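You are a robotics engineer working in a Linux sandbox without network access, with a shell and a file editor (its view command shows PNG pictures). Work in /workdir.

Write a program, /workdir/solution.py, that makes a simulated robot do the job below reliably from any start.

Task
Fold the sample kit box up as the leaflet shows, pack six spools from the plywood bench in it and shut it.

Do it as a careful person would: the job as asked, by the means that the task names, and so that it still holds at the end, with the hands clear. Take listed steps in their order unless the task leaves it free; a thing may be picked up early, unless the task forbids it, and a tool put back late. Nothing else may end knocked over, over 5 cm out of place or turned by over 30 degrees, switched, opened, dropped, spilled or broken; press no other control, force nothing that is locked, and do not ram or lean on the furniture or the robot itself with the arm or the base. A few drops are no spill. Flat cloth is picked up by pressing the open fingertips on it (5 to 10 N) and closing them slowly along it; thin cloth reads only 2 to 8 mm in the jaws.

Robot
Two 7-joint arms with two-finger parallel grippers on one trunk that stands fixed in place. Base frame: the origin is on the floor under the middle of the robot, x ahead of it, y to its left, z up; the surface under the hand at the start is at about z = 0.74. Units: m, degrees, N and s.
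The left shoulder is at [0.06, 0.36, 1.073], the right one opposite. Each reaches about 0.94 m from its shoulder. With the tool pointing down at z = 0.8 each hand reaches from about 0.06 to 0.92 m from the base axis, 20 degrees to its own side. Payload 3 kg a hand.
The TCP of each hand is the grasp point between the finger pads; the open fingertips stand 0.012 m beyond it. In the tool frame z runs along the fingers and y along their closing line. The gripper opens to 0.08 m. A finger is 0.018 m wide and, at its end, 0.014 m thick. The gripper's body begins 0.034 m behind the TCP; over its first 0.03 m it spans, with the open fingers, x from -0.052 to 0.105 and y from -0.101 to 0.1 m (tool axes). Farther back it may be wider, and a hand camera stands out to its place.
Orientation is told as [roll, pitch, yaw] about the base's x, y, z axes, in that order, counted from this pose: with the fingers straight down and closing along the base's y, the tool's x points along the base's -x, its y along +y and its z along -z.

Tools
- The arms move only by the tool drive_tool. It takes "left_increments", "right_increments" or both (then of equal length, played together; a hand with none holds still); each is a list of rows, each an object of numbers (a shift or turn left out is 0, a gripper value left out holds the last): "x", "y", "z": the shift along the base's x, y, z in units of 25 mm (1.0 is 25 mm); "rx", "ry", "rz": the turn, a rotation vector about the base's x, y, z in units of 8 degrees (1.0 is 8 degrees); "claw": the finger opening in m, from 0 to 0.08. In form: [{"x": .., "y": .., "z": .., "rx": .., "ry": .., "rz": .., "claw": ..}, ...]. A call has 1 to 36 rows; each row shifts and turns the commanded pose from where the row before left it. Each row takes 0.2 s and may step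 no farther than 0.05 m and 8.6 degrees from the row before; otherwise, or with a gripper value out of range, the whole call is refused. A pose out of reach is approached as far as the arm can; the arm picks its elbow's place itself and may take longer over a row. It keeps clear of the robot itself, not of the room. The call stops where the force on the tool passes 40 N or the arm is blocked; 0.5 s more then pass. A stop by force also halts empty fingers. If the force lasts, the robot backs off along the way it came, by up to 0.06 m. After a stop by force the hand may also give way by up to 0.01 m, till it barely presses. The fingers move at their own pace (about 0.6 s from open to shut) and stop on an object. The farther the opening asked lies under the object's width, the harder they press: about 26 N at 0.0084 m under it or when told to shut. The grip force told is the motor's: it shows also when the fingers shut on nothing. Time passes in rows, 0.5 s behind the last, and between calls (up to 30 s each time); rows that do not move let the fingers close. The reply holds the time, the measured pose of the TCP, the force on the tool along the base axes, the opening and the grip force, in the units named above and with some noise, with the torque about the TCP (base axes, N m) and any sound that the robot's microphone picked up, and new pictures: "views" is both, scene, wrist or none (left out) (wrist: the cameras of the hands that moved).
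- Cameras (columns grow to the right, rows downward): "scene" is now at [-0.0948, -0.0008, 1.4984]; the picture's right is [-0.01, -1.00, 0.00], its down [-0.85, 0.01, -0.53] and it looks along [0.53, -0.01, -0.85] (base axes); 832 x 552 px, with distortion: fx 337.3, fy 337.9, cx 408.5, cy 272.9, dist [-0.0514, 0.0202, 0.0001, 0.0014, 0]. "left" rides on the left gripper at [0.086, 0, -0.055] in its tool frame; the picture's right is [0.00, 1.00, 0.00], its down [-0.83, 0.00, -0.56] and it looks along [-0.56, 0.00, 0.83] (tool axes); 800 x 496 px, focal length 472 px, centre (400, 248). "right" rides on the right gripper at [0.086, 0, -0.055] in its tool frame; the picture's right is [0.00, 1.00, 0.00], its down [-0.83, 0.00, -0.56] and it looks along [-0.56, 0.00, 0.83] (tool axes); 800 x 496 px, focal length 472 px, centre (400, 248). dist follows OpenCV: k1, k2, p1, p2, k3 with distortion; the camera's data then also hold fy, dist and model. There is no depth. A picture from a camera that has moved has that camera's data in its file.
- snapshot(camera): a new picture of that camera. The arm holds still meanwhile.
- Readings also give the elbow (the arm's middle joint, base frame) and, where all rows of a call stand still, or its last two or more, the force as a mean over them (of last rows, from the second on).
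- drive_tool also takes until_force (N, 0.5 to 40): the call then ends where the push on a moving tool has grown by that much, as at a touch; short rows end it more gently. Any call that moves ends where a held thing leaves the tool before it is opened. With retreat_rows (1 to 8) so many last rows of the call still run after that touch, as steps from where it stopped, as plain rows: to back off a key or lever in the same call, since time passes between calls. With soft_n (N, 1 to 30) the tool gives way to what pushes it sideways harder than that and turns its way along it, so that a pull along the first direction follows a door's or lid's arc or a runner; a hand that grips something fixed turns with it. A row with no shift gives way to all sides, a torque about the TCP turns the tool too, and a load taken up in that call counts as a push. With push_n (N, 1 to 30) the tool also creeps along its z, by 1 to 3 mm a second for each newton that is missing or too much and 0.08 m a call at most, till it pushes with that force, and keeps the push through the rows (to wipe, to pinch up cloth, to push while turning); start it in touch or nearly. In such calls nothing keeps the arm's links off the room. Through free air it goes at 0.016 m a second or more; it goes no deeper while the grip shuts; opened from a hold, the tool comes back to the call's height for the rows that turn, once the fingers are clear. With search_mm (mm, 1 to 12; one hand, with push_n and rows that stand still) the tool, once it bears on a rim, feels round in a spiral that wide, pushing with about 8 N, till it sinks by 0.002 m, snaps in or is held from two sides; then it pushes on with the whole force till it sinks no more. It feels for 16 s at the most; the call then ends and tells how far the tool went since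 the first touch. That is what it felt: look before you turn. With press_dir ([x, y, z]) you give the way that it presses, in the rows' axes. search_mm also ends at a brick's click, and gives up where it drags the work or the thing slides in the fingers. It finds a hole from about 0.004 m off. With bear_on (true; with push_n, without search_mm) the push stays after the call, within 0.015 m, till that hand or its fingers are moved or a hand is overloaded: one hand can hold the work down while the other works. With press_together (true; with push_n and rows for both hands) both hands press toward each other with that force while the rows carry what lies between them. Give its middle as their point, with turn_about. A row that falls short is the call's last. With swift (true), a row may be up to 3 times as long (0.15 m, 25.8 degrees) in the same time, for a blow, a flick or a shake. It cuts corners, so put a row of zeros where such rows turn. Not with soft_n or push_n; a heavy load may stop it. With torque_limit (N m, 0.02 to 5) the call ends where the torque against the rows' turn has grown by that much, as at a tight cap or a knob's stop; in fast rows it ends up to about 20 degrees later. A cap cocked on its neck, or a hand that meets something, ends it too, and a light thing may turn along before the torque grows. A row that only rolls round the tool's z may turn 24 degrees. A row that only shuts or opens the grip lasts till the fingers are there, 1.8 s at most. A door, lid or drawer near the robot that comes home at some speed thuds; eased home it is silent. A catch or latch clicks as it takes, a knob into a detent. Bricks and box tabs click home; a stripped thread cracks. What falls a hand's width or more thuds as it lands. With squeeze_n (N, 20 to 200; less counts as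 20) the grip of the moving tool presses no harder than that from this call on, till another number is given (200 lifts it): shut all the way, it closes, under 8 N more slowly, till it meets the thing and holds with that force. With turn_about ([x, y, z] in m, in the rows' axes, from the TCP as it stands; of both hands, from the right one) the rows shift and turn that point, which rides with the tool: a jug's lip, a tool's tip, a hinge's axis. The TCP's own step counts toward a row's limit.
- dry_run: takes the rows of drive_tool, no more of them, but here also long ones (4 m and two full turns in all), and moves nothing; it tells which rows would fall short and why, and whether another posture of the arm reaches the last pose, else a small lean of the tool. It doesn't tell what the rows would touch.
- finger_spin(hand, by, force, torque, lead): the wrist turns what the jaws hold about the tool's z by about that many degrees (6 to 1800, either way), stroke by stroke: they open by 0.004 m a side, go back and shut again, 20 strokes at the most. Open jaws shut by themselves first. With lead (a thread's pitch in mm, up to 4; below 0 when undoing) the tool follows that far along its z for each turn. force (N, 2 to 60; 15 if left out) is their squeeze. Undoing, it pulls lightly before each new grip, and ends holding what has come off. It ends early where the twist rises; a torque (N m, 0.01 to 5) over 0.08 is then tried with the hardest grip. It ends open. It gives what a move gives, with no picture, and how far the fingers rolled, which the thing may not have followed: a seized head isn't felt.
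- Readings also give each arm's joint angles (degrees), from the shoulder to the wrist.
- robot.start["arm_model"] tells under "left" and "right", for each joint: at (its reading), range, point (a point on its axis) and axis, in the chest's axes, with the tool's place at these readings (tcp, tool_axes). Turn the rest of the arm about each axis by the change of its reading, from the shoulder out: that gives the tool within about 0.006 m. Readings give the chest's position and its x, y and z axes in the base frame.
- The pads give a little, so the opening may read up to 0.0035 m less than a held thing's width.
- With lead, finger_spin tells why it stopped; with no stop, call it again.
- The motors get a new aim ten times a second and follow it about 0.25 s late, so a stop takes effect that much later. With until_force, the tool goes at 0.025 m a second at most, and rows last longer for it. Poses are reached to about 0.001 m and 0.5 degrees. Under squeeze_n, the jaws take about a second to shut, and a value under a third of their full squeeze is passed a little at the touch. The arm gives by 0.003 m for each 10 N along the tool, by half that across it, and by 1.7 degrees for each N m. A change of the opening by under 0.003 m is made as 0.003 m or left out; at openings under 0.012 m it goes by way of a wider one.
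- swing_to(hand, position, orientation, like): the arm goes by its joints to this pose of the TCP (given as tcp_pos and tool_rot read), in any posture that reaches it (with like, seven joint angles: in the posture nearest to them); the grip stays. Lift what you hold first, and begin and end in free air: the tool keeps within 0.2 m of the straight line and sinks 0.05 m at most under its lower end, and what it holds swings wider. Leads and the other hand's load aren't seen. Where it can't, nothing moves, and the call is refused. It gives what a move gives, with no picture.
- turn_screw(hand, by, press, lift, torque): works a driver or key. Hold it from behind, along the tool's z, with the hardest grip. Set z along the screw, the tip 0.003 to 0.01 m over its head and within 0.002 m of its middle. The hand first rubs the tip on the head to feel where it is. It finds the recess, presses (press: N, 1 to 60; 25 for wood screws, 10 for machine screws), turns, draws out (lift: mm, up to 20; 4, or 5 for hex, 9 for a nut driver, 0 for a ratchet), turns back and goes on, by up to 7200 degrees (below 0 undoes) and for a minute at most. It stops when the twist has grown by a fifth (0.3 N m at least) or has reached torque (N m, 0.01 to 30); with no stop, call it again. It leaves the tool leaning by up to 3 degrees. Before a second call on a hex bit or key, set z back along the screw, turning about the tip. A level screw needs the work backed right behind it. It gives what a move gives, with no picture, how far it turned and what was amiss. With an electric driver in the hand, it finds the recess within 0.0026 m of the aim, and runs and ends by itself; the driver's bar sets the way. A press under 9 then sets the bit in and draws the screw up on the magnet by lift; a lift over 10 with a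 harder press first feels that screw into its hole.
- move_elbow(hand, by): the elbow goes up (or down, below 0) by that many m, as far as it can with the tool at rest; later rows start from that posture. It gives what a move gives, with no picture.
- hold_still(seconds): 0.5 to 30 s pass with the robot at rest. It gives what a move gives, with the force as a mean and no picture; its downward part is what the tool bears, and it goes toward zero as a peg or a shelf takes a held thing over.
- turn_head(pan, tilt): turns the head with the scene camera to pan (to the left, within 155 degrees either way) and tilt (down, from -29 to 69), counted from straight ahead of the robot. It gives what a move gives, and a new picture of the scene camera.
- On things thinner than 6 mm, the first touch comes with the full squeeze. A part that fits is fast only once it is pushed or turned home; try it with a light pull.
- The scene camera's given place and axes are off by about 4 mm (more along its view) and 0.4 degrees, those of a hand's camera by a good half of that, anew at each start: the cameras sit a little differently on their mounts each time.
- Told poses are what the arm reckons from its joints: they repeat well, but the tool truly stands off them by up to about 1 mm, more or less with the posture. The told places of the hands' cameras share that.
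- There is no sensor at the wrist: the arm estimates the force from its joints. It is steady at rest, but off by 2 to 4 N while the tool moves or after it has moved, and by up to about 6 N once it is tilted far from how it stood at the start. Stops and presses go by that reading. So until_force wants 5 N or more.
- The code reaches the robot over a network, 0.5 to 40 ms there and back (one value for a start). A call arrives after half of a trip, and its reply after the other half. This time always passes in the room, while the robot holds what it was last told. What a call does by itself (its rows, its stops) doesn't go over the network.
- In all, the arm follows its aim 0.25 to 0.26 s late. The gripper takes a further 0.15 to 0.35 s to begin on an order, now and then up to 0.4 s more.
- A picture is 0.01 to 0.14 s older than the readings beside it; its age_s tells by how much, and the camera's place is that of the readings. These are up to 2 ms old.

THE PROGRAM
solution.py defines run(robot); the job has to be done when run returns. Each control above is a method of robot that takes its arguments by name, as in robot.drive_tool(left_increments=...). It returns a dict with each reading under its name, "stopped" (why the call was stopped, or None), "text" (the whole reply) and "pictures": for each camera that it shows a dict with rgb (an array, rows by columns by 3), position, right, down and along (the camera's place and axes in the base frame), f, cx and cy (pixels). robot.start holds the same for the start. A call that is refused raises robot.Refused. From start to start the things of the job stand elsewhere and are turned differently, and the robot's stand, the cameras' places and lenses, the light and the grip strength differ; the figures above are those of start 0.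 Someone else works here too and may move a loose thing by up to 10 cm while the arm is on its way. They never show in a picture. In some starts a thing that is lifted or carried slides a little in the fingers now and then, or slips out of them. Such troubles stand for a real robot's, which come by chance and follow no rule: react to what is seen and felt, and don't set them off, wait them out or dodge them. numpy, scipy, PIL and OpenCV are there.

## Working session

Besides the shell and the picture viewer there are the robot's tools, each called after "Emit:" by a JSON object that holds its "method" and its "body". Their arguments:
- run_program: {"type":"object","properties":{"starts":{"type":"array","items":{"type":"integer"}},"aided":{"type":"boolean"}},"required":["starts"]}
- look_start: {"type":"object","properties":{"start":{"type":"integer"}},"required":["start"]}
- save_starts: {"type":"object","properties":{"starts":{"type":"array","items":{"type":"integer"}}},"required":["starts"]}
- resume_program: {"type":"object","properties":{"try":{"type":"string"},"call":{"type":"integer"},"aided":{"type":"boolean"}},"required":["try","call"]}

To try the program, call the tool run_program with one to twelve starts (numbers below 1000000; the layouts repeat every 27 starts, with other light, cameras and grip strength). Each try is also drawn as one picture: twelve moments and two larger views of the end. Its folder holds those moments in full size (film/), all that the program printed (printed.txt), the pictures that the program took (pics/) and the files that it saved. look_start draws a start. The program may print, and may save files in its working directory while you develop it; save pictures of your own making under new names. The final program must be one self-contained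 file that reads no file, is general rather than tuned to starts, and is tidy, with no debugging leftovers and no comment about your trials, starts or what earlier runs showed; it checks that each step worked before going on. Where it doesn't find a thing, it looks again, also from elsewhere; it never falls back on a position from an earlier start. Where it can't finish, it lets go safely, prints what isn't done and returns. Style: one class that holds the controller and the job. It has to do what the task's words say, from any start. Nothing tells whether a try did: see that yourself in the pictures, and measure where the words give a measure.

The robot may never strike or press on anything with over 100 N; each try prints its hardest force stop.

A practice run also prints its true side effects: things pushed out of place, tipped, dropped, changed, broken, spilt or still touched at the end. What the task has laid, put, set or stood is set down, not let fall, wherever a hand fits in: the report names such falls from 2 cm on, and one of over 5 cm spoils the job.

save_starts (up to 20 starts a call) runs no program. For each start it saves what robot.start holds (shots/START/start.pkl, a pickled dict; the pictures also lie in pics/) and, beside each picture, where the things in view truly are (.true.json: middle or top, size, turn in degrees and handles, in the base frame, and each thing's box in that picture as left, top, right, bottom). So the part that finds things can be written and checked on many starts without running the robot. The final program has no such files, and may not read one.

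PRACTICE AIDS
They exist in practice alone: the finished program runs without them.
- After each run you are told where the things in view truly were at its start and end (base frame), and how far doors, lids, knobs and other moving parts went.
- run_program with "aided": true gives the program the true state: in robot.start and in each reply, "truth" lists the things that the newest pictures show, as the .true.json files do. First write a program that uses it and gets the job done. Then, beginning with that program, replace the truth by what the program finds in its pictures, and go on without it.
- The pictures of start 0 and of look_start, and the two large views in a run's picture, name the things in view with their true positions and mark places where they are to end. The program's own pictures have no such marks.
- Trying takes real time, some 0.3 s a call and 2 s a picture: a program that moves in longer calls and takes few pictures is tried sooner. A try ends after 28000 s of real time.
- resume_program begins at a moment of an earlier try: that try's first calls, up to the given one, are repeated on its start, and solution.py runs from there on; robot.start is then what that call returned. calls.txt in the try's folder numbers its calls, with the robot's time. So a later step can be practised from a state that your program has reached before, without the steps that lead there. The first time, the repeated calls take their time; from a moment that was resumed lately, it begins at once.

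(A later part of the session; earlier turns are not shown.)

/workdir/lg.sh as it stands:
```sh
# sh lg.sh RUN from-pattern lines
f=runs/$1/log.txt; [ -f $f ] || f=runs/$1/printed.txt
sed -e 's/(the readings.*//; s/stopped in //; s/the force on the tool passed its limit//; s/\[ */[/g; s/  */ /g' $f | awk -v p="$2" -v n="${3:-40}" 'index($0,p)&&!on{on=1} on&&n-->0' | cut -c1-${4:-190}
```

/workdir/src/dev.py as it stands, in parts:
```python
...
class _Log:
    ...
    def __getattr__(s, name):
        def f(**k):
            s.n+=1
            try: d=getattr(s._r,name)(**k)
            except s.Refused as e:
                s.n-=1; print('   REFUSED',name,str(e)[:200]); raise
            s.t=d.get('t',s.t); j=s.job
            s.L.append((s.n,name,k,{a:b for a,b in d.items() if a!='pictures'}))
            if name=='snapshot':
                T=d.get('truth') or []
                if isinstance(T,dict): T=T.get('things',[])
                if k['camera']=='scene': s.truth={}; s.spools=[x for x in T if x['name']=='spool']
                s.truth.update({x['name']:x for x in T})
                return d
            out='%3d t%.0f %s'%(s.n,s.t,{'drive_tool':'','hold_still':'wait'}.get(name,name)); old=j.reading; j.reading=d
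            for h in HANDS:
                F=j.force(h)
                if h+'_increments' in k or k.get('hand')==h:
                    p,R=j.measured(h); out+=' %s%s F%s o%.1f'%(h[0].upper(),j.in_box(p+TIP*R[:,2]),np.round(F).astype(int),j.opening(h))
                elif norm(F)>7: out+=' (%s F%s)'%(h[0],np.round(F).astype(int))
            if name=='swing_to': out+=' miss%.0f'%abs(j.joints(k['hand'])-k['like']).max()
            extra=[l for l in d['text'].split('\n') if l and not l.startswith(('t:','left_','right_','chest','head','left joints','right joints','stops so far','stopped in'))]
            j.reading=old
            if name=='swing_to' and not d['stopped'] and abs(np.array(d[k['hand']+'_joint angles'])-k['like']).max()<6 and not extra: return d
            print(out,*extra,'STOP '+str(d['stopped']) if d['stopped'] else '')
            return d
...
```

```bash
cd /workdir; sed -i 's/s.n-=1; print/print/' src/dev.py; sh lg.sh 045_start0 "== rolling" 48; grep -h "STOP" runs/045_start[016]/log.txt | sed -e 's/(the readings.*//; s/stopped in //; s/the force on the tool passed its limit//; s/\[ */[/g; s/  */ /g'
```

```text
== rolling the front in (call 161, t282)
 roll_front['right', 0, 0] merits[17]
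165 t292 L[51. 8.2 67.1] F[0 2 2] o30.1 R[-182.1 -50.4 79.6] F[-1 0 -1] o0.0 
 fit@168 ok 228/268 [398.6 -26.4 739.5 5.7] err[-0.4 0.6 -0.3] t0
169 t296 L[51.7 7.8 8. ] F[1 2 4] o30.1 R[-180.9 -50.8 1. ] F[-1 0 0] o0.0 STOP row 17 (right hand): at 40 N 
170 t300 L[51.7 7.6 7.5] F[-3 9 32] o30.1 R[-181. -50.6 0.8] F[-3 -3 10] o0.0 
171 t301 (l F[-3 9 32]) R[-181.1 -50.2 1.1] F[-1 -2 4] o0.0 
172 t302 (l F[-2 8 32]) R[-178.3 -49.3 0.9] F[-6 -1 4] o0.0 
173 t303 (l F[-2 8 32]) R[-177.9 -49.2 0.9] F[-9 -1 5] o0.0 
174 t309 (l F[0 6 31]) R[-122.9 -48.7 81.9] F[-4 0 3] o0.0 
175 t312 (l F[0 5 30]) R[-179.9 -49.6 20.8] F[0 1 0] o0.0 
 fit@178 ok*** 187/238 [399.3 -24.8 739.5 5.9] err[-0.7 0.2 -0.1] t0 FW=24(22)[20/21]
179 t319 (l F[1 5 30]) R[-61.8 -48.7 48.3] F[-4 1 4] o39.7 
180 t321 (l F[1 4 30]) R[-55.7 -48.9 42.3] F[-2 -1 6] o39.7 
181 t324 (l F[1 4 30]) R[-61.7 -49.2 11.6] F[1 -1 2] o27.8 
182 t325 (l F[2 4 30]) R[-63.8 -49.2 11.8] F[-12 -2 4] o14.1 
183 t327 (l F[2 4 30]) R[-66.4 -49.4 12. ] F[3 0 11] o9.0 
184 t332 (l F[0 5 34]) R[-68.1 -49.6 67. ] F[0 -1 -1] o24.0 
185 t336 (l F[2 4 32]) R[-62.1 -44.2 48.1] F[0 2 37] o0.0 
186 t337 (l F[1 5 33]) R[-62.9 -44.3 89.2] F[-1 0 -2] o0.0 
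187 t339 L[50.9 3.5 87.9] F[1 2 2] o30.1 
188 t341 L[89.5 238.5 237.5] F[1 1 2] o30.1 R[44.1 -255.4 237.8] F[0 1 -1] o0.0 
192 t347 L[96.3 239.7 237.8] F[1 2 0] o80.0 R[44.1 -257.8 238.1] F[-1 0 -1] o80.0 
 fit@195 ok** 1277/1354 [399.8 -25.4 739.5 6.2] err[-0.2 -0.4 0.2] t0 FW=53(?)[71/89] TOP=39(?)[115/116] IN=66(?)[132/141]
196 t348 L[96.3 238.3 237.8] F[1 1 1] o80.0 R[42.6 -255.9 238.4] F[-1 0 -1] o80.0 
197 t350 L[96.4 239.3 237.8] F[1 1 1] o80.0 R[42.8 -254.6 238.1] F[-2 -1 -1] o80.0 
 roll_front['right', 0, 1] merits[17]
201 t356 L[50. 8.3 66.6] F[1 2 2] o29.8 R[-72.2 -49.9 94.7] F[-1 -2 2] o80.0 
 fit@204 ok 455/507 [399.9 -24.8 739.5 6. ] err[-0.1 0.2 0. ] t0 !TOP=39(46) !IN=66(61)
205 t360 L[50.2 7.8 7.6] F[-5 10 31] o29.8 R[-72.9 -49.9 25.8] F[-1 0 1] o80.0 
206 t366 (l F[-2 6 29]) R[-53.7 -49.7 36.5] F[-2 -1 0] o42.2 
207 t368 (l F[-2 5 29]) R[-62.9 -50. 12.2] F[1 -1 1] o28.2 
208 t370 (l F[1 5 28]) R[-65.2 -50.1 12. ] F[-10 0 4] o9.0 
209 t372 (l F[0 4 28]) R[-65.9 -49.8 12.2] F[10 1 8] o9.0 
210 t377 (l F[0 6 28]) R[-68.2 -50.3 68.6] F[1 0 0] o24.3 
211 t381 (l F[1 3 27]) R[-62.5 -44.6 48. ] F[4 3 35] o0.0 
212 t382 (l F[0 4 28]) R[-62.9 -45.3 89.8] F[0 0 0] o0.0 
213 t383 L[50.9 6.9 90.7] F[2 3 1] o29.8 
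214 t385 L[89.8 241.1 238.7] F[1 2 2] o29.8 R[43.4 -255.3 237.7] F[-2 1 0] o0.0 
218 t391 L[95.9 240.5 237.5] F[0 2 0] o80.0 R[43.1 -256.3 237.8] F[-1 0 -2] o80.0 
 fit@221 ok** 1287/1382 [400.5 -23.1 739.5 6.3] err[-0.5 -0.1 0.3] t0 FW=53(?)[71/86] TOP=37(?)[115/118] IN=70(?)[136/147]
222 t392 L[95.8 236.7 237.4] F[1 2 1] o80.0 R[41. -257. 237.9] F[-1 0 -2] o80.0 
223 t393 L[96.3 238.7 237.7] F[1 1 2] o80.0 R[41.3 -254.4 237.7] F[0 -1 -1] o80.0 
 roll_front['right', 0, 2] merits[17]
227 t400 L[49.8 7.2 66.7] F[1 2 2] o29.4 R[-71.8 -50.1 94.8] F[-1 0 0] o80.0 
 fit@230 ok 450/512 [400.8 -22.3 739.5 6.2] err[-0.2 0.7 0.2] t0 !TOP=37(45) !IN=70(64)
231 t404 L[50.2 7.7 7.6] F[-6 10 32] o29.4 R[-72.3 -49.9 24.9] F[0 -1 0] o80.0 
232 t410 (l F[-1 5 29]) R[-53.4 -49.7 36.4] F[-1 0 1] o41.9 
 26 t25 L[-0.3 152.1 1.3] F[0 1 2] o0.0 STOP row 6 (left hand): at 40 N 
 45 t56 L[-0. 152.9 1.9] F[1 1 2] o9.9 STOP row 6 (left hand): at 40 N 
169 t296 L[51.7 7.8 8. ] F[1 2 4] o30.1 R[-180.9 -50.8 1. ] F[-1 0 0] o0.0 STOP row 17 (right hand): at 40 N 
 26 t25 L[-0.2 152.3 1. ] F[-2 2 3] o9.9 STOP row 5 (left hand): at 40 N 
 55 t82 R[0.8 -151.3 1.8] F[-1 1 3] o0.0 STOP row 6 (right hand): at 40 N 
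 74 t114 R[-1. -151.8 1.8] F[-1 -1 1] o9.9 STOP row 5 (right hand): at 40 N 
 94 t148 R[0.8 -153.5 1.9] F[1 1 1] o0.3 STOP row 5 (right hand): at 40 N 
192 t343 (l F[-1 4 6]) R[-178.3 -49.4 2.2] F[-1 3 1] o0.0 STOP row 7 (right hand): at 40 N 
193 t344 L[50.7 7.1 8. ] F[-1 1 1] o29.9 R[-178. -50.3 1.1] F[-3 2 2] o0.0 STOP row 1 (right hand): at 40 N 
259 t472 R[-62.6 -44.7 48.5] F[-2 2 9] o9.9 STOP row 13 (right hand): at 40 N 
```

```bash
cd /workdir && sh lg.sh 045_start3 "== rolling" 130 | awk '/roll_front/{n++} n>=3' | head -100
```

```text
 roll_front['right', 0, 2] merits[17]
193 t327 L[50.1 8.4 66.9] F[-2 -1 2] o30.2 R[-182. -50.5 79.6] F[-2 -3 -2] o0.0 
 fit@196 ok 227/268 [502.8 37.2 738.9 2.2] err[-0.2 0.2 0.2] t0 !lbe=87(83)
197 t332 L[50.9 7.6 7.7] F[-11 3 29] o29.9 R[-181.7 -49.8 1.5] F[-3 -3 11] o0.0 
198 t333 (l F[-10 2 30]) R[-181.7 -49.8 1.6] F[-1 -1 2] o0.0 
199 t335 R[-179.3 -49.9 1.6] F[-2 -2 -2] o9.9 STOP row 7 (right hand): at 40 N 
200 t338 L[52.3 7.5 7.6] F[-8 5 30] o30.2 R[-175.7 -50.5 1.5] F[0 -1 -2] o0.0 
201 t340 (l F[-8 5 30]) R[-174.1 -49.9 1.6] F[-2 -1 -3] o0.0 
202 t341 (l F[-7 4 29]) R[-173.4 -50.1 1.6] F[-5 -2 -4] o0.0 
203 t342 (l F[-5 3 29]) R[-172.6 -50.4 1.6] F[-7 -2 -3] o0.0 
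204 t343 (l F[-5 3 28]) R[-172.1 -50.5 1.6] F[-10 -3 -2] o0.0 
205 t344 (l F[-4 3 28]) R[-171.6 -50.4 1.6] F[-12 -3 -1] o0.0 
206 t350 (l F[-3 2 28]) R[-115.8 -50.5 82.9] F[-4 0 2] o0.0 
207 t352 (l F[-3 2 28]) R[-179.8 -50. 21.7] F[-2 -1 -2] o0.0 
 fit@210 ok*** 108/171 [509.9 38.5 738.9 2.6] err[-0.1 0.5 -0.4] t0 FW=24(24)[11/12] !lbe=87(80)
211 t360 (l F[-2 2 28]) R[-61.6 -50.2 51.4] F[-6 -3 4] o38.7 
212 t362 (l F[-2 1 27]) R[-54.9 -49.7 44.9] F[-4 -2 6] o41.1 
213 t365 (l F[-2 2 28]) R[-59.8 -50.7 13.7] F[1 0 0] o26.5 
214 t366 (l F[-2 1 27]) R[-61.7 -50.7 13.6] F[-7 -3 2] o21.6 
215 t368 (l F[-2 1 28]) R[-68.3 -50.7 13.7] F[-4 -4 8] o9.1 
216 t374 (l F[-2 1 27]) R[-69. -51. 68.4] F[0 -2 -3] o24.2 
217 t378 (l F[0 1 27]) R[-64.1 -45.6 50.3] F[-8 -9 36] o0.0 
218 t379 (l F[-2 1 27]) R[-64. -46.3 89.9] F[-1 -3 -2] o0.0 
219 t380 L[47.8 5.3 90.3] F[-3 -1 0] o30.2 
220 t382 L[-1.3 247.3 238.9] F[-3 -3 0] o30.2 R[-18. -249.4 238.4] F[-1 1 -2] o0.0 
223 t387 L[4.1 248.8 237.6] F[-2 0 1] o80.1 R[-18.7 -251.1 237.7] F[-1 -1 -1] o80.1 
 fit@226 ok*** 984/1027 [510.1 37.7 738.9 2.6] err[0.1 -0.3 -0.4] t0 FW=89(89)[159/164] TOP=88(70)[4/4] IN=91(105)[2/2] !lbe=87(80)
227 t388 L[4.4 247.7 237.8] F[-3 -1 2] o80.1 R[-19.1 -248.5 237.9] F[0 -1 -1] o80.1 
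228 t390 L[11.8 247.6 237.5] F[-2 -1 1] o80.1 R[-11. -248.1 238. ] F[-2 -1 -1] o80.1 
== raising the back wall (call 228, t390)
 raise_back['left'] merits[25]
230 t397 L[156. 164.8 123.4] F[0 -2 4] o0.0 R[-68.6 -10.6 79.7] F[0 -2 0] o30.4 
 fit@233 ok 519/550 [510.7 37.4 738.9 2.5] err[0.7 -0.6 -0.5] t0 !TOP=88(70) !IN=91(105) !lbe=87(80)
234 t400 L[156.2 165.2 73.9] F[-1 -3 3] o0.0 R[-68.4 -10.2 19.5] F[-1 -2 -2] o9.1 
235 t402 R[-76.5 -10.4 20.4] F[0 -1 -3] o9.1 
236 t403 L[155.8 109.8 73.5] F[-1 -2 3] o0.0 
237 t405 L[149.6 109.8 77. ] F[1 -3 -1] o0.0 R[-68.8 -9.3 21. ] F[-5 0 7] o11.4 
238 t408 L[73. 110.1 95.9] F[3 -3 2] o0.0 
239 t411 wait 
240 t414 L[169.9 164.6 60.6] F[0 -2 2] o0.0 
241 t416 L[170.8 164.7 110.7] F[0 -3 2] o0.0 R[-69. -10.7 89.9] F[-1 -2 -2] o30.2 
242 t418 L[14.1 239.7 246.1] F[1 -2 2] o0.0 R[-12.1 -246.9 238.2] F[0 -2 -3] o30.2 
244 t423 L[10.1 250. 238.8] F[-2 -1 2] o80.1 R[-11.3 -249.5 238.2] F[-2 -2 -2] o80.1 
 fit@247 ok*** 951/1050 [510.1 37.3 738.9 1.9] err[-0.9 0.3 -0.1] t0 !TOP=88(75) BW=43(?)[46/54] LID=1(0)[11/21]
248 t424 L[8.5 248.5 238.9] F[-2 -1 1] o80.1 R[-8.4 -248.1 238. ] F[-2 -2 -2] o80.1 
== folding a wing of the lid (call 248, t424)
 fold_wing['right', 0] merits[25]
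252 t435 L[-30.7 12.2 84.6] F[-1 -1 1] o69.9 R[168.5 -160.7 112.6] F[-1 -4 -3] o0.0 
 fit@255 ok 330/366 [510.7 38.1 738.9 2.1] err[-0.3 1.1 0.1] t0 !TOP=88(75) !IN=91(104)
256 t438 L[-29.9 12.1 5.1] F[-8 2 26] o69.9 R[168.2 -110. 63.9] F[-1 -5 -4] o0.0 
257 t441 (l F[-7 2 25]) R[79.6 -110.4 96.8] F[1 -4 -6] o0.0 
258 t445 (l F[-5 3 27]) R[65.3 -96. 97.5] F[-3 -8 -1] o39.8 
259 t448 (l F[-5 4 27]) R[66.2 -74.2 97.4] F[0 -12 -1] o16.9 
260 t450 (l F[-5 5 27]) R[66.7 -73.6 97.4] F[2 -10 0] o12.5 
261 t454 wait (l F[-5 4 27]) (r F[2 -9 -2]) 
262 t456 (l F[-5 4 27]) R[76.4 -149.1 97. ] F[-2 -3 -4] o80.1 
263 t457 L[-29.4 12.1 90.2] F[-2 -1 1] o69.9 
264 t459 L[9.7 248.7 238.5] F[-1 -1 1] o69.9 R[-10. -238.3 249.3] F[-1 -3 -5] o80.1 
267 t466 L[8.4 249. 238.3] F[-3 -1 0] o80.1 R[-9.7 -250.8 237.9] F[-2 -1 -3] o80.1 
 fit@270 ok*** 1006/1108 [507.7 43.1 738.9 3.4] err[-0.3 0.1 0.4] t0 BW=43(?)[48/56] LID=3(3)[12/26] lw=1(1)[126/136] rw=81(81)[119/128]
271 t468 L[16.6 242.5 238.4] F[-2 -1 0] o80.1 R[-12.6 -253.7 238. ] F[-1 -2 -3] o80.1 
272 t469 L[14.1 248.4 238.2] F[-2 -2 2] o80.1 R[-14.7 -248.5 237.8] F[-1 -2 -2] o80.1 
== folding the flap (call 272, t469)
 fold_flap['right', 'left'] merits[25]
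277 t480 L[150.1 165. 115.4] F[-1 -3 2] o80.1 R[-30. -11.7 84.9] F[0 -1 -1] o69.9 
 fit@280 ok 590/647 [508.8 42.3 738.9 3.4] err[0.8 -0.7 0.4] t0 !TOP=88(75) !IN=91(104)
281 t484 L[150. 92.2 85.2] F[1 -3 2] o80.1 R[-29.5 -12.4 5.5] F[-6 -7 20] o69.7 
282 t488 L[78.2 85.6 150.3] F[-1 -1 2] o2.6 (r F[-5 -7 21]) 
283 t492 R[104.8 64.4 249.2] F[-1 -1 -2] o0.0 
284 t493 R[105.1 63.9 204.5] F[0 -2 0] o0.0 
285 t496 (l F[-5 -5 -1]) R[81.3 64.2 184. ] F[2 1 2] o38.5 
286 t497 R[77.2 64.1 177.1] F[-1 -1 6] o41.3 
287 t502 wait 
288 t504 R[55.7 63.7 232.5] F[-1 -2 -2] o41.1 
289 t508 L[149.5 174.4 149.6] F[0 -3 2] o79.6 
290 t510 L[13. 238.3 248.6] F[0 -3 2] o79.6 R[-15.2 -246. 236.5] F[-1 -2 -4] o41.1 
294 t516 L[13.5 250.4 238.4] F[-2 0 1] o79.6 R[-15.9 -248.7 237.8] F[-1 -1 -3] o80.1 
 fit@297 ok*** 1054/1165 [450.9 22.1 738.9 14.9] err[-0.1 0.1 -0.1] t0 BW=39(?)[50/56] LID=2(2)[10/18] FLAP=63(62)[50/67]
298 t518 L[124. 246.1 238.3] F[-2 -1 1] o79.6 R[-3.8 -234.2 237.8] F[-2 0 -3] o80.1 
299 t519 L[82.1 235.2 238.3] F[-1 -1 1] o79.6 R[-46.1 -245.3 238.8] F[-1 -2 -3] o80.1 
== folding a wing of the lid (call 299, t519)
 fold_wing['left', 0] merits[25]
302 t529 L[173.2 159.5 108.4] F[0 -2 3] o0.0 R[-30.2 -12.1 84.8] F[-2 -2 -3] o69.9 
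 fit@305 ok 515/576 [451.8 21.8 738.9 14.8] err[0.8 -0.2 -0.2] t0 !TOP=88(75) !IN=91(104)
306 t532 L[172.6 109.5 58.1] F[-1 -2 3] o0.0 R[-29.7 -11.9 5.5] F[-7 -7 28] o69.9 
307 t536 L[78.9 109.3 97. ] F[2 -2 2] o0.0 (r F[-6 -6 28]) 
308 t540 L[64.9 95.1 97. ] F[0 3 3] o39.5 (r F[-6 -5 27]) 
309 t542 L[65.9 73.3 96.9] F[1 5 4] o16.4 (r F[-5 -6 27]) 
310 t544 L[66.5 73.1 96.4] F[-1 -2 3] o11.7 STOP row 2 (left hand): the held thing left the tool; the commanded pose is now the measured one
 REFUSED drive_tool give rows for one hand, or as many for the one as for the other
folding a wing of the lid: give rows for one hand, or as many for the one as for the other
311 t548 L[68.6 125.2 102.6] F[-1 -3 2] o22.1 
312 t551 R[-36.4 -11.2 66.9] F[-1 -1 -1] o80.1 
313 t554 L[84.2 227.8 249. ] F[-1 -3 2] o22.1 R[-44. -245.7 247.3] F[-2 -1 -2] o80.1 
316 t561 L[82. 237. 238.2] F[-2 0 2] o79.8 R[-46.8 -246.4 237.9] F[-1 -1 -3] o80.1 
```

```bash
cd /workdir && sh lg.sh 045_start3 "== packing spool 1" 120 170 | grep -v "^ fit.*ok" | head -48; grep -n "def flap" -A26 runs/042_start0/solution.py | tail -28 | cut -c1-250; grep -E "BOX" runs/042_start0/printed.txt | cut -c1-150
```

```text
== packing spool 1 (call 321, t564)
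 move_spool['right', [434.0, -166.0, 763.0], [-23.0, -52.0, 27.0], 45, 45, 0] merits[25]
324 t569 L[145.6 286.5 238.3] F[-3 0 2] o79.8 R[-72.4 -165.2 98.7] F[-2 -2 -1] o58.0 
326 t570 R[-72.6 -163.1 35.7] F[-1 0 -3] o58.0 
327 t572 R[-72.6 -164.3 14.2] F[-1 0 -2] o58.0 
328 t574 R[-72.6 -164.4 14.2] F[-1 0 -2] o42.9 
329 t576 R[-22.8 -52.5 67.9] F[-2 -1 -4] o42.9 
331 t579 R[-21.9 -52.1 17.4] F[0 -1 -2] o42.9 STOP row 11 (right hand): the force on the tool changed by as much as was asked; the commanded pose now lies on the row's li
332 t582 R[-23.5 -52.2 107.1] F[0 -1 -3] o48.9 
333 t582 R[-23.8 -52.6 124.8] F[0 0 -2] o48.9 
334 t584 L[120.1 221.5 238. ] F[-1 1 0] o79.8 R[-64.6 -243. 237.7] F[-2 -1 -1] o48.9 
337 t589 L[121.1 221.5 238.5] F[-2 0 1] o79.8 R[-64.3 -243.8 237.8] F[-2 0 -2] o79.8 
341 t591 L[120.9 219.8 238.5] F[-2 -1 2] o79.8 R[-63.8 -241.4 237.9] F[-2 -1 -2] o79.8 
== packing spool 2 (call 341, t591)
 move_spool['right', [596.0, -161.0, 763.0], [27.0, -52.0, 27.0], -45, -45, 0] merits[25]
344 t600 L[146.4 285.4 238.2] F[-2 0 1] o79.8 R[80.3 -219.9 98.8] F[0 -2 -2] o57.7 
346 t602 R[80.6 -221. 35.8] F[-1 -2 -2] o57.7 
347 t604 R[81.6 -220.1 14.5] F[-1 0 -2] o57.7 
348 t605 R[80.7 -220.4 14.4] F[-2 1 -2] o42.9 
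349 t606 R[80.5 -221.1 67.5] F[-3 0 -2] o12.2 STOP row 4 (right hand): the held thing left the tool; the commanded pose is now the measured one
packing spool 2: row 4 (right hand): the held thing left the tool; the commanded pose is now the measured one
350 t611 L[146.4 285.3 290.1] F[-2 0 1] o79.8 
351 t614 R[80. -220.6 118.8] F[0 0 -1] o9.9 
352 t616 L[120.5 222.2 237.4] F[-2 1 2] o79.8 R[-64.1 -243.2 238.1] F[0 -1 -3] o9.9 
355 t622 L[120. 220.9 237.9] F[-2 0 1] o79.8 R[-64.6 -243.4 237.8] F[-1 -2 -3] o79.8 
359 t624 L[120.6 219.3 238.3] F[-2 0 2] o79.8 R[-63.9 -242.2 237.7] F[-1 -2 -3] o79.8 
 move_spool['right', [594.0, -166.0, 763.0], [27.0, -52.0, 27.0], -45, -45, 0] merits[25]
362 t632 L[145.9 285.7 237.6] F[-2 0 1] o79.8 R[76.4 -224. 100.3] F[-2 0 -1] o57.7 
364 t634 R[76.4 -224.5 36.5] F[-1 0 -1] o57.7 
365 t636 R[76.9 -224.5 13.5] F[-1 0 -1] o57.7 
366 t638 R[77. -224.4 13.6] F[-2 0 -1] o42.9 
367 t641 R[26.5 -51.5 67.4] F[-1 0 -1] o42.9 
369 t644 R[26.5 -51.6 16.7] F[-1 -1 -2] o42.9 STOP row 11 (right hand): the force on the tool changed by as much as was asked; the commanded pose now lies on the row's li
370 t647 R[26.3 -51.6 106.5] F[-2 -1 -2] o48.9 
371 t648 R[-22.6 -51.7 124. ] F[-1 -1 -4] o48.9 
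372 t651 L[120.5 222.7 237.8] F[-2 0 1] o79.8 R[-64. -243.4 237.7] F[-1 0 -2] o48.9 
375 t657 L[120.5 221.2 237.6] F[-1 -2 1] o79.8 R[-64.3 -243.6 238.1] F[-1 -1 -2] o79.8 
379 t659 L[120.2 220.2 237.9] F[-1 -1 2] o79.8 R[-64.1 -242.1 238.4] F[-2 -1 -2] o79.8 
== packing spool 3 (call 379, t659)
 move_spool['left', [330.0, 236.0, 763.0], [-23.0, 52.0, 27.0], -45, -45, 0] merits[18]
383 t668 L[-20.3 248.2 99.3] F[-1 0 2] o58.0 R[-89.8 -308.5 237.5] F[-1 0 -2] o79.8 
385 t670 L[-19.6 247.6 35.6] F[-2 0 2] o58.0 
386 t671 L[-19.8 246.6 14.1] F[-2 0 3] o58.0 
387 t673 L[-19.8 246.7 14.1] F[-2 0 3] o42.9 
388 t676 L[-22.3 51.6 67.3] F[-2 0 0] o42.9 
390 t679 L[-22.6 52. 17.1] F[-2 0 2] o42.9 STOP row 11 (left hand): the force on the tool changed by as much as was asked; the commanded pose now lies on the row's line, 
391 t682 L[-22.5 51.9 107.5] F[-1 0 1] o48.9 
392 t682 L[-23.3 52.5 124.6] F[-2 0 0] o48.9 
327:def flap(c,h,end=96):
328-    v=-SG[h]*64; R=thin(h,12); H=np.array([79,177.])
329-    def U(p): return np.array([p[0],v,p[1]])
330-    def d(a): return np.array([cd(a),sd(a)])
331-    def on(f,r): return H+r*d(90+f)+1.35*d(f)
332-    def A(f,r,gap=0,out=0,up=0): return (U(on(f,r)+[14+gap/2+out,up]),R,gap)
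333-    p=A(0,28,0,10,45); c.swing(h,p[0],p[1],30)
334-    mv(c,h,[A(0,28,0,10)],views=V)
335-    mv(c,h,[A(f,r,gap) for f,r,gap in ((12,28,0),(25,28,0),(38,29,10),(50,30,20))],step=0.004,views=V)
336-    mv(c,h,[A(f,r,gap) for f,r,gap in ((62,31,30),(74,33,40),(85,34,40))],step=0.004,views=V)
337-    def B(f,r,clear):
338-        p=on(f,r); gap=H[0]+1.35+clear-p[0]; return (U(p+[gap/2,-1]),R,gap)
339-    mv(c,h,[B(90,24,16),B(end,24,16)],step=0.003,views=V); c.wait(4); c.snap('scene')
340-    p=B(end,24,16)[0]
341-    mv(c,h,[(p+[-10,0,14],R,55),(p+[-20,0,26],R,80),(p+[-20,0,30],R,80),(p+[-20,0,60],R,80)],views=V)
342-def shut(c,a,G=48):
343-    b=OTHER[a]; g=SG[a]; v=-g*20
344-    def d(x): return np.array([cd(x),sd(x)])
345-    def U(p,gap,tau): 
346-        p=p-d(tau)*gap/2; return (np.array([p[0],v,p[1]]),rot(Y,-tau)@thin(a,0),gap)
347-    def A(t,out=0,up=0):
348-        p=lidp(t,0,133,-1.35)-d(90)*np.interp(t,(50,70),(3,14)) if t<=90 else lidp(90,t-90,np.interp(t,(90,150),(119,115)),-1.35)
349-        return U(p+[out,up],70,np.interp(t,(120,157),(0,4)))
350-    def V(t,f,r,du=0,dz=0):
351-        p=lidp(90,t-90,133)+r*d(t+f)+1.35*d(t+f-90); q=lidp(90,t-90,0,-1.35)
352-        tau=np.degrees(np.arcsin((q-p)@d(t-90)/G))+t-180
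353-        return U(p+G*d(tau)+[du,dz],G,tau)
    BOX [0.391, -0.025, 0.742] -79.0 t0, BW=76.8, FLAP=64.0, FW=89.3, LID=8.6, TOP=89.5, lbe=88.8, llw=138.0, ls=90.4, rs=89.2
    BOX [0.39, -0.025, 0.742] -79.0 t0, BW=77.5, FLAP=64.0, FW=89.3, LID=8.5, TOP=89.5, lbe=88.8, llw=137.6, ls=90.4, rlw=85.3, rs=89.2
    BOX [0.39, -0.025, 0.742] -79.0 t0, BW=80.8, FLAP=64.0, FW=89.3, LID=8.7, TOP=89.5, lbe=89.0, llw=172.0, ls=90.4, rs=89.2
    BOX [0.388, -0.024, 0.741] -77.0 t0, BW=45.6, FW=89.3, IN=89.5, TOP=89.5, lbe=86.7, llw=100.8, ls=90.4, rs=89.2
    BOX [0.388, -0.024, 0.741] -77.0 t0, BW=45.6, FW=89.3, IN=89.5, TOP=89.5, lbe=86.7, ls=90.4, rbe=85.5, rs=89.2
```

```bash
cd /workdir; ls; ls runs; wc -l src/*.py
```

```text
arm.py
build.sh
dev.py
dv.py
e.py
ed.py
f.sh
flow.py
g.sh
job.py
k1.py
k2.py
k3.py
k4.py
k5.py
kin.py
kin2.py
kk.sh
lg.sh
lib.py
lid.py
mk.sh
mont.py
old_front.py
old_lid.py
old_lid2.py
ov.py
p1.py
p2.py
p3.py
p4.py
pics
runs
shots
sim.py
solution.py
src
start0
steps.py
t1.py
t2.py
t3.py
t4.py
t5.py
tab.py
tmp
002_start1
003_start0
004_start0
005_start0
006_start0
007_start0
008_start0
009_start0
010_start0
011_start0
012_start0
013_start0
014_start0
015_start0
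016_start0
017_start0
018_start0
019_start0
020_start0
020_start4
021_start0
021_start4
022_start0
023_start0
024_start0
025_start0
026_start0
027_start0
028_start0
029_start0
030_start0
031_start0
032_start0
033_start0
034_start0
035_start0
036_start0
037_start0
038_start0
039_start0
040_start0
041_start0
042_start0
043_start0
044_start0
044_start1
044_start3
045_start0
045_start1
045_start3
045_start6
  159 src/1_geo.py
  244 src/2_see.py
  161 src/3_arm.py
  353 src/4_ctl.py
  362 src/5_job.py
  268 src/6_end.py
   99 src/dev.py
 1646 total
```

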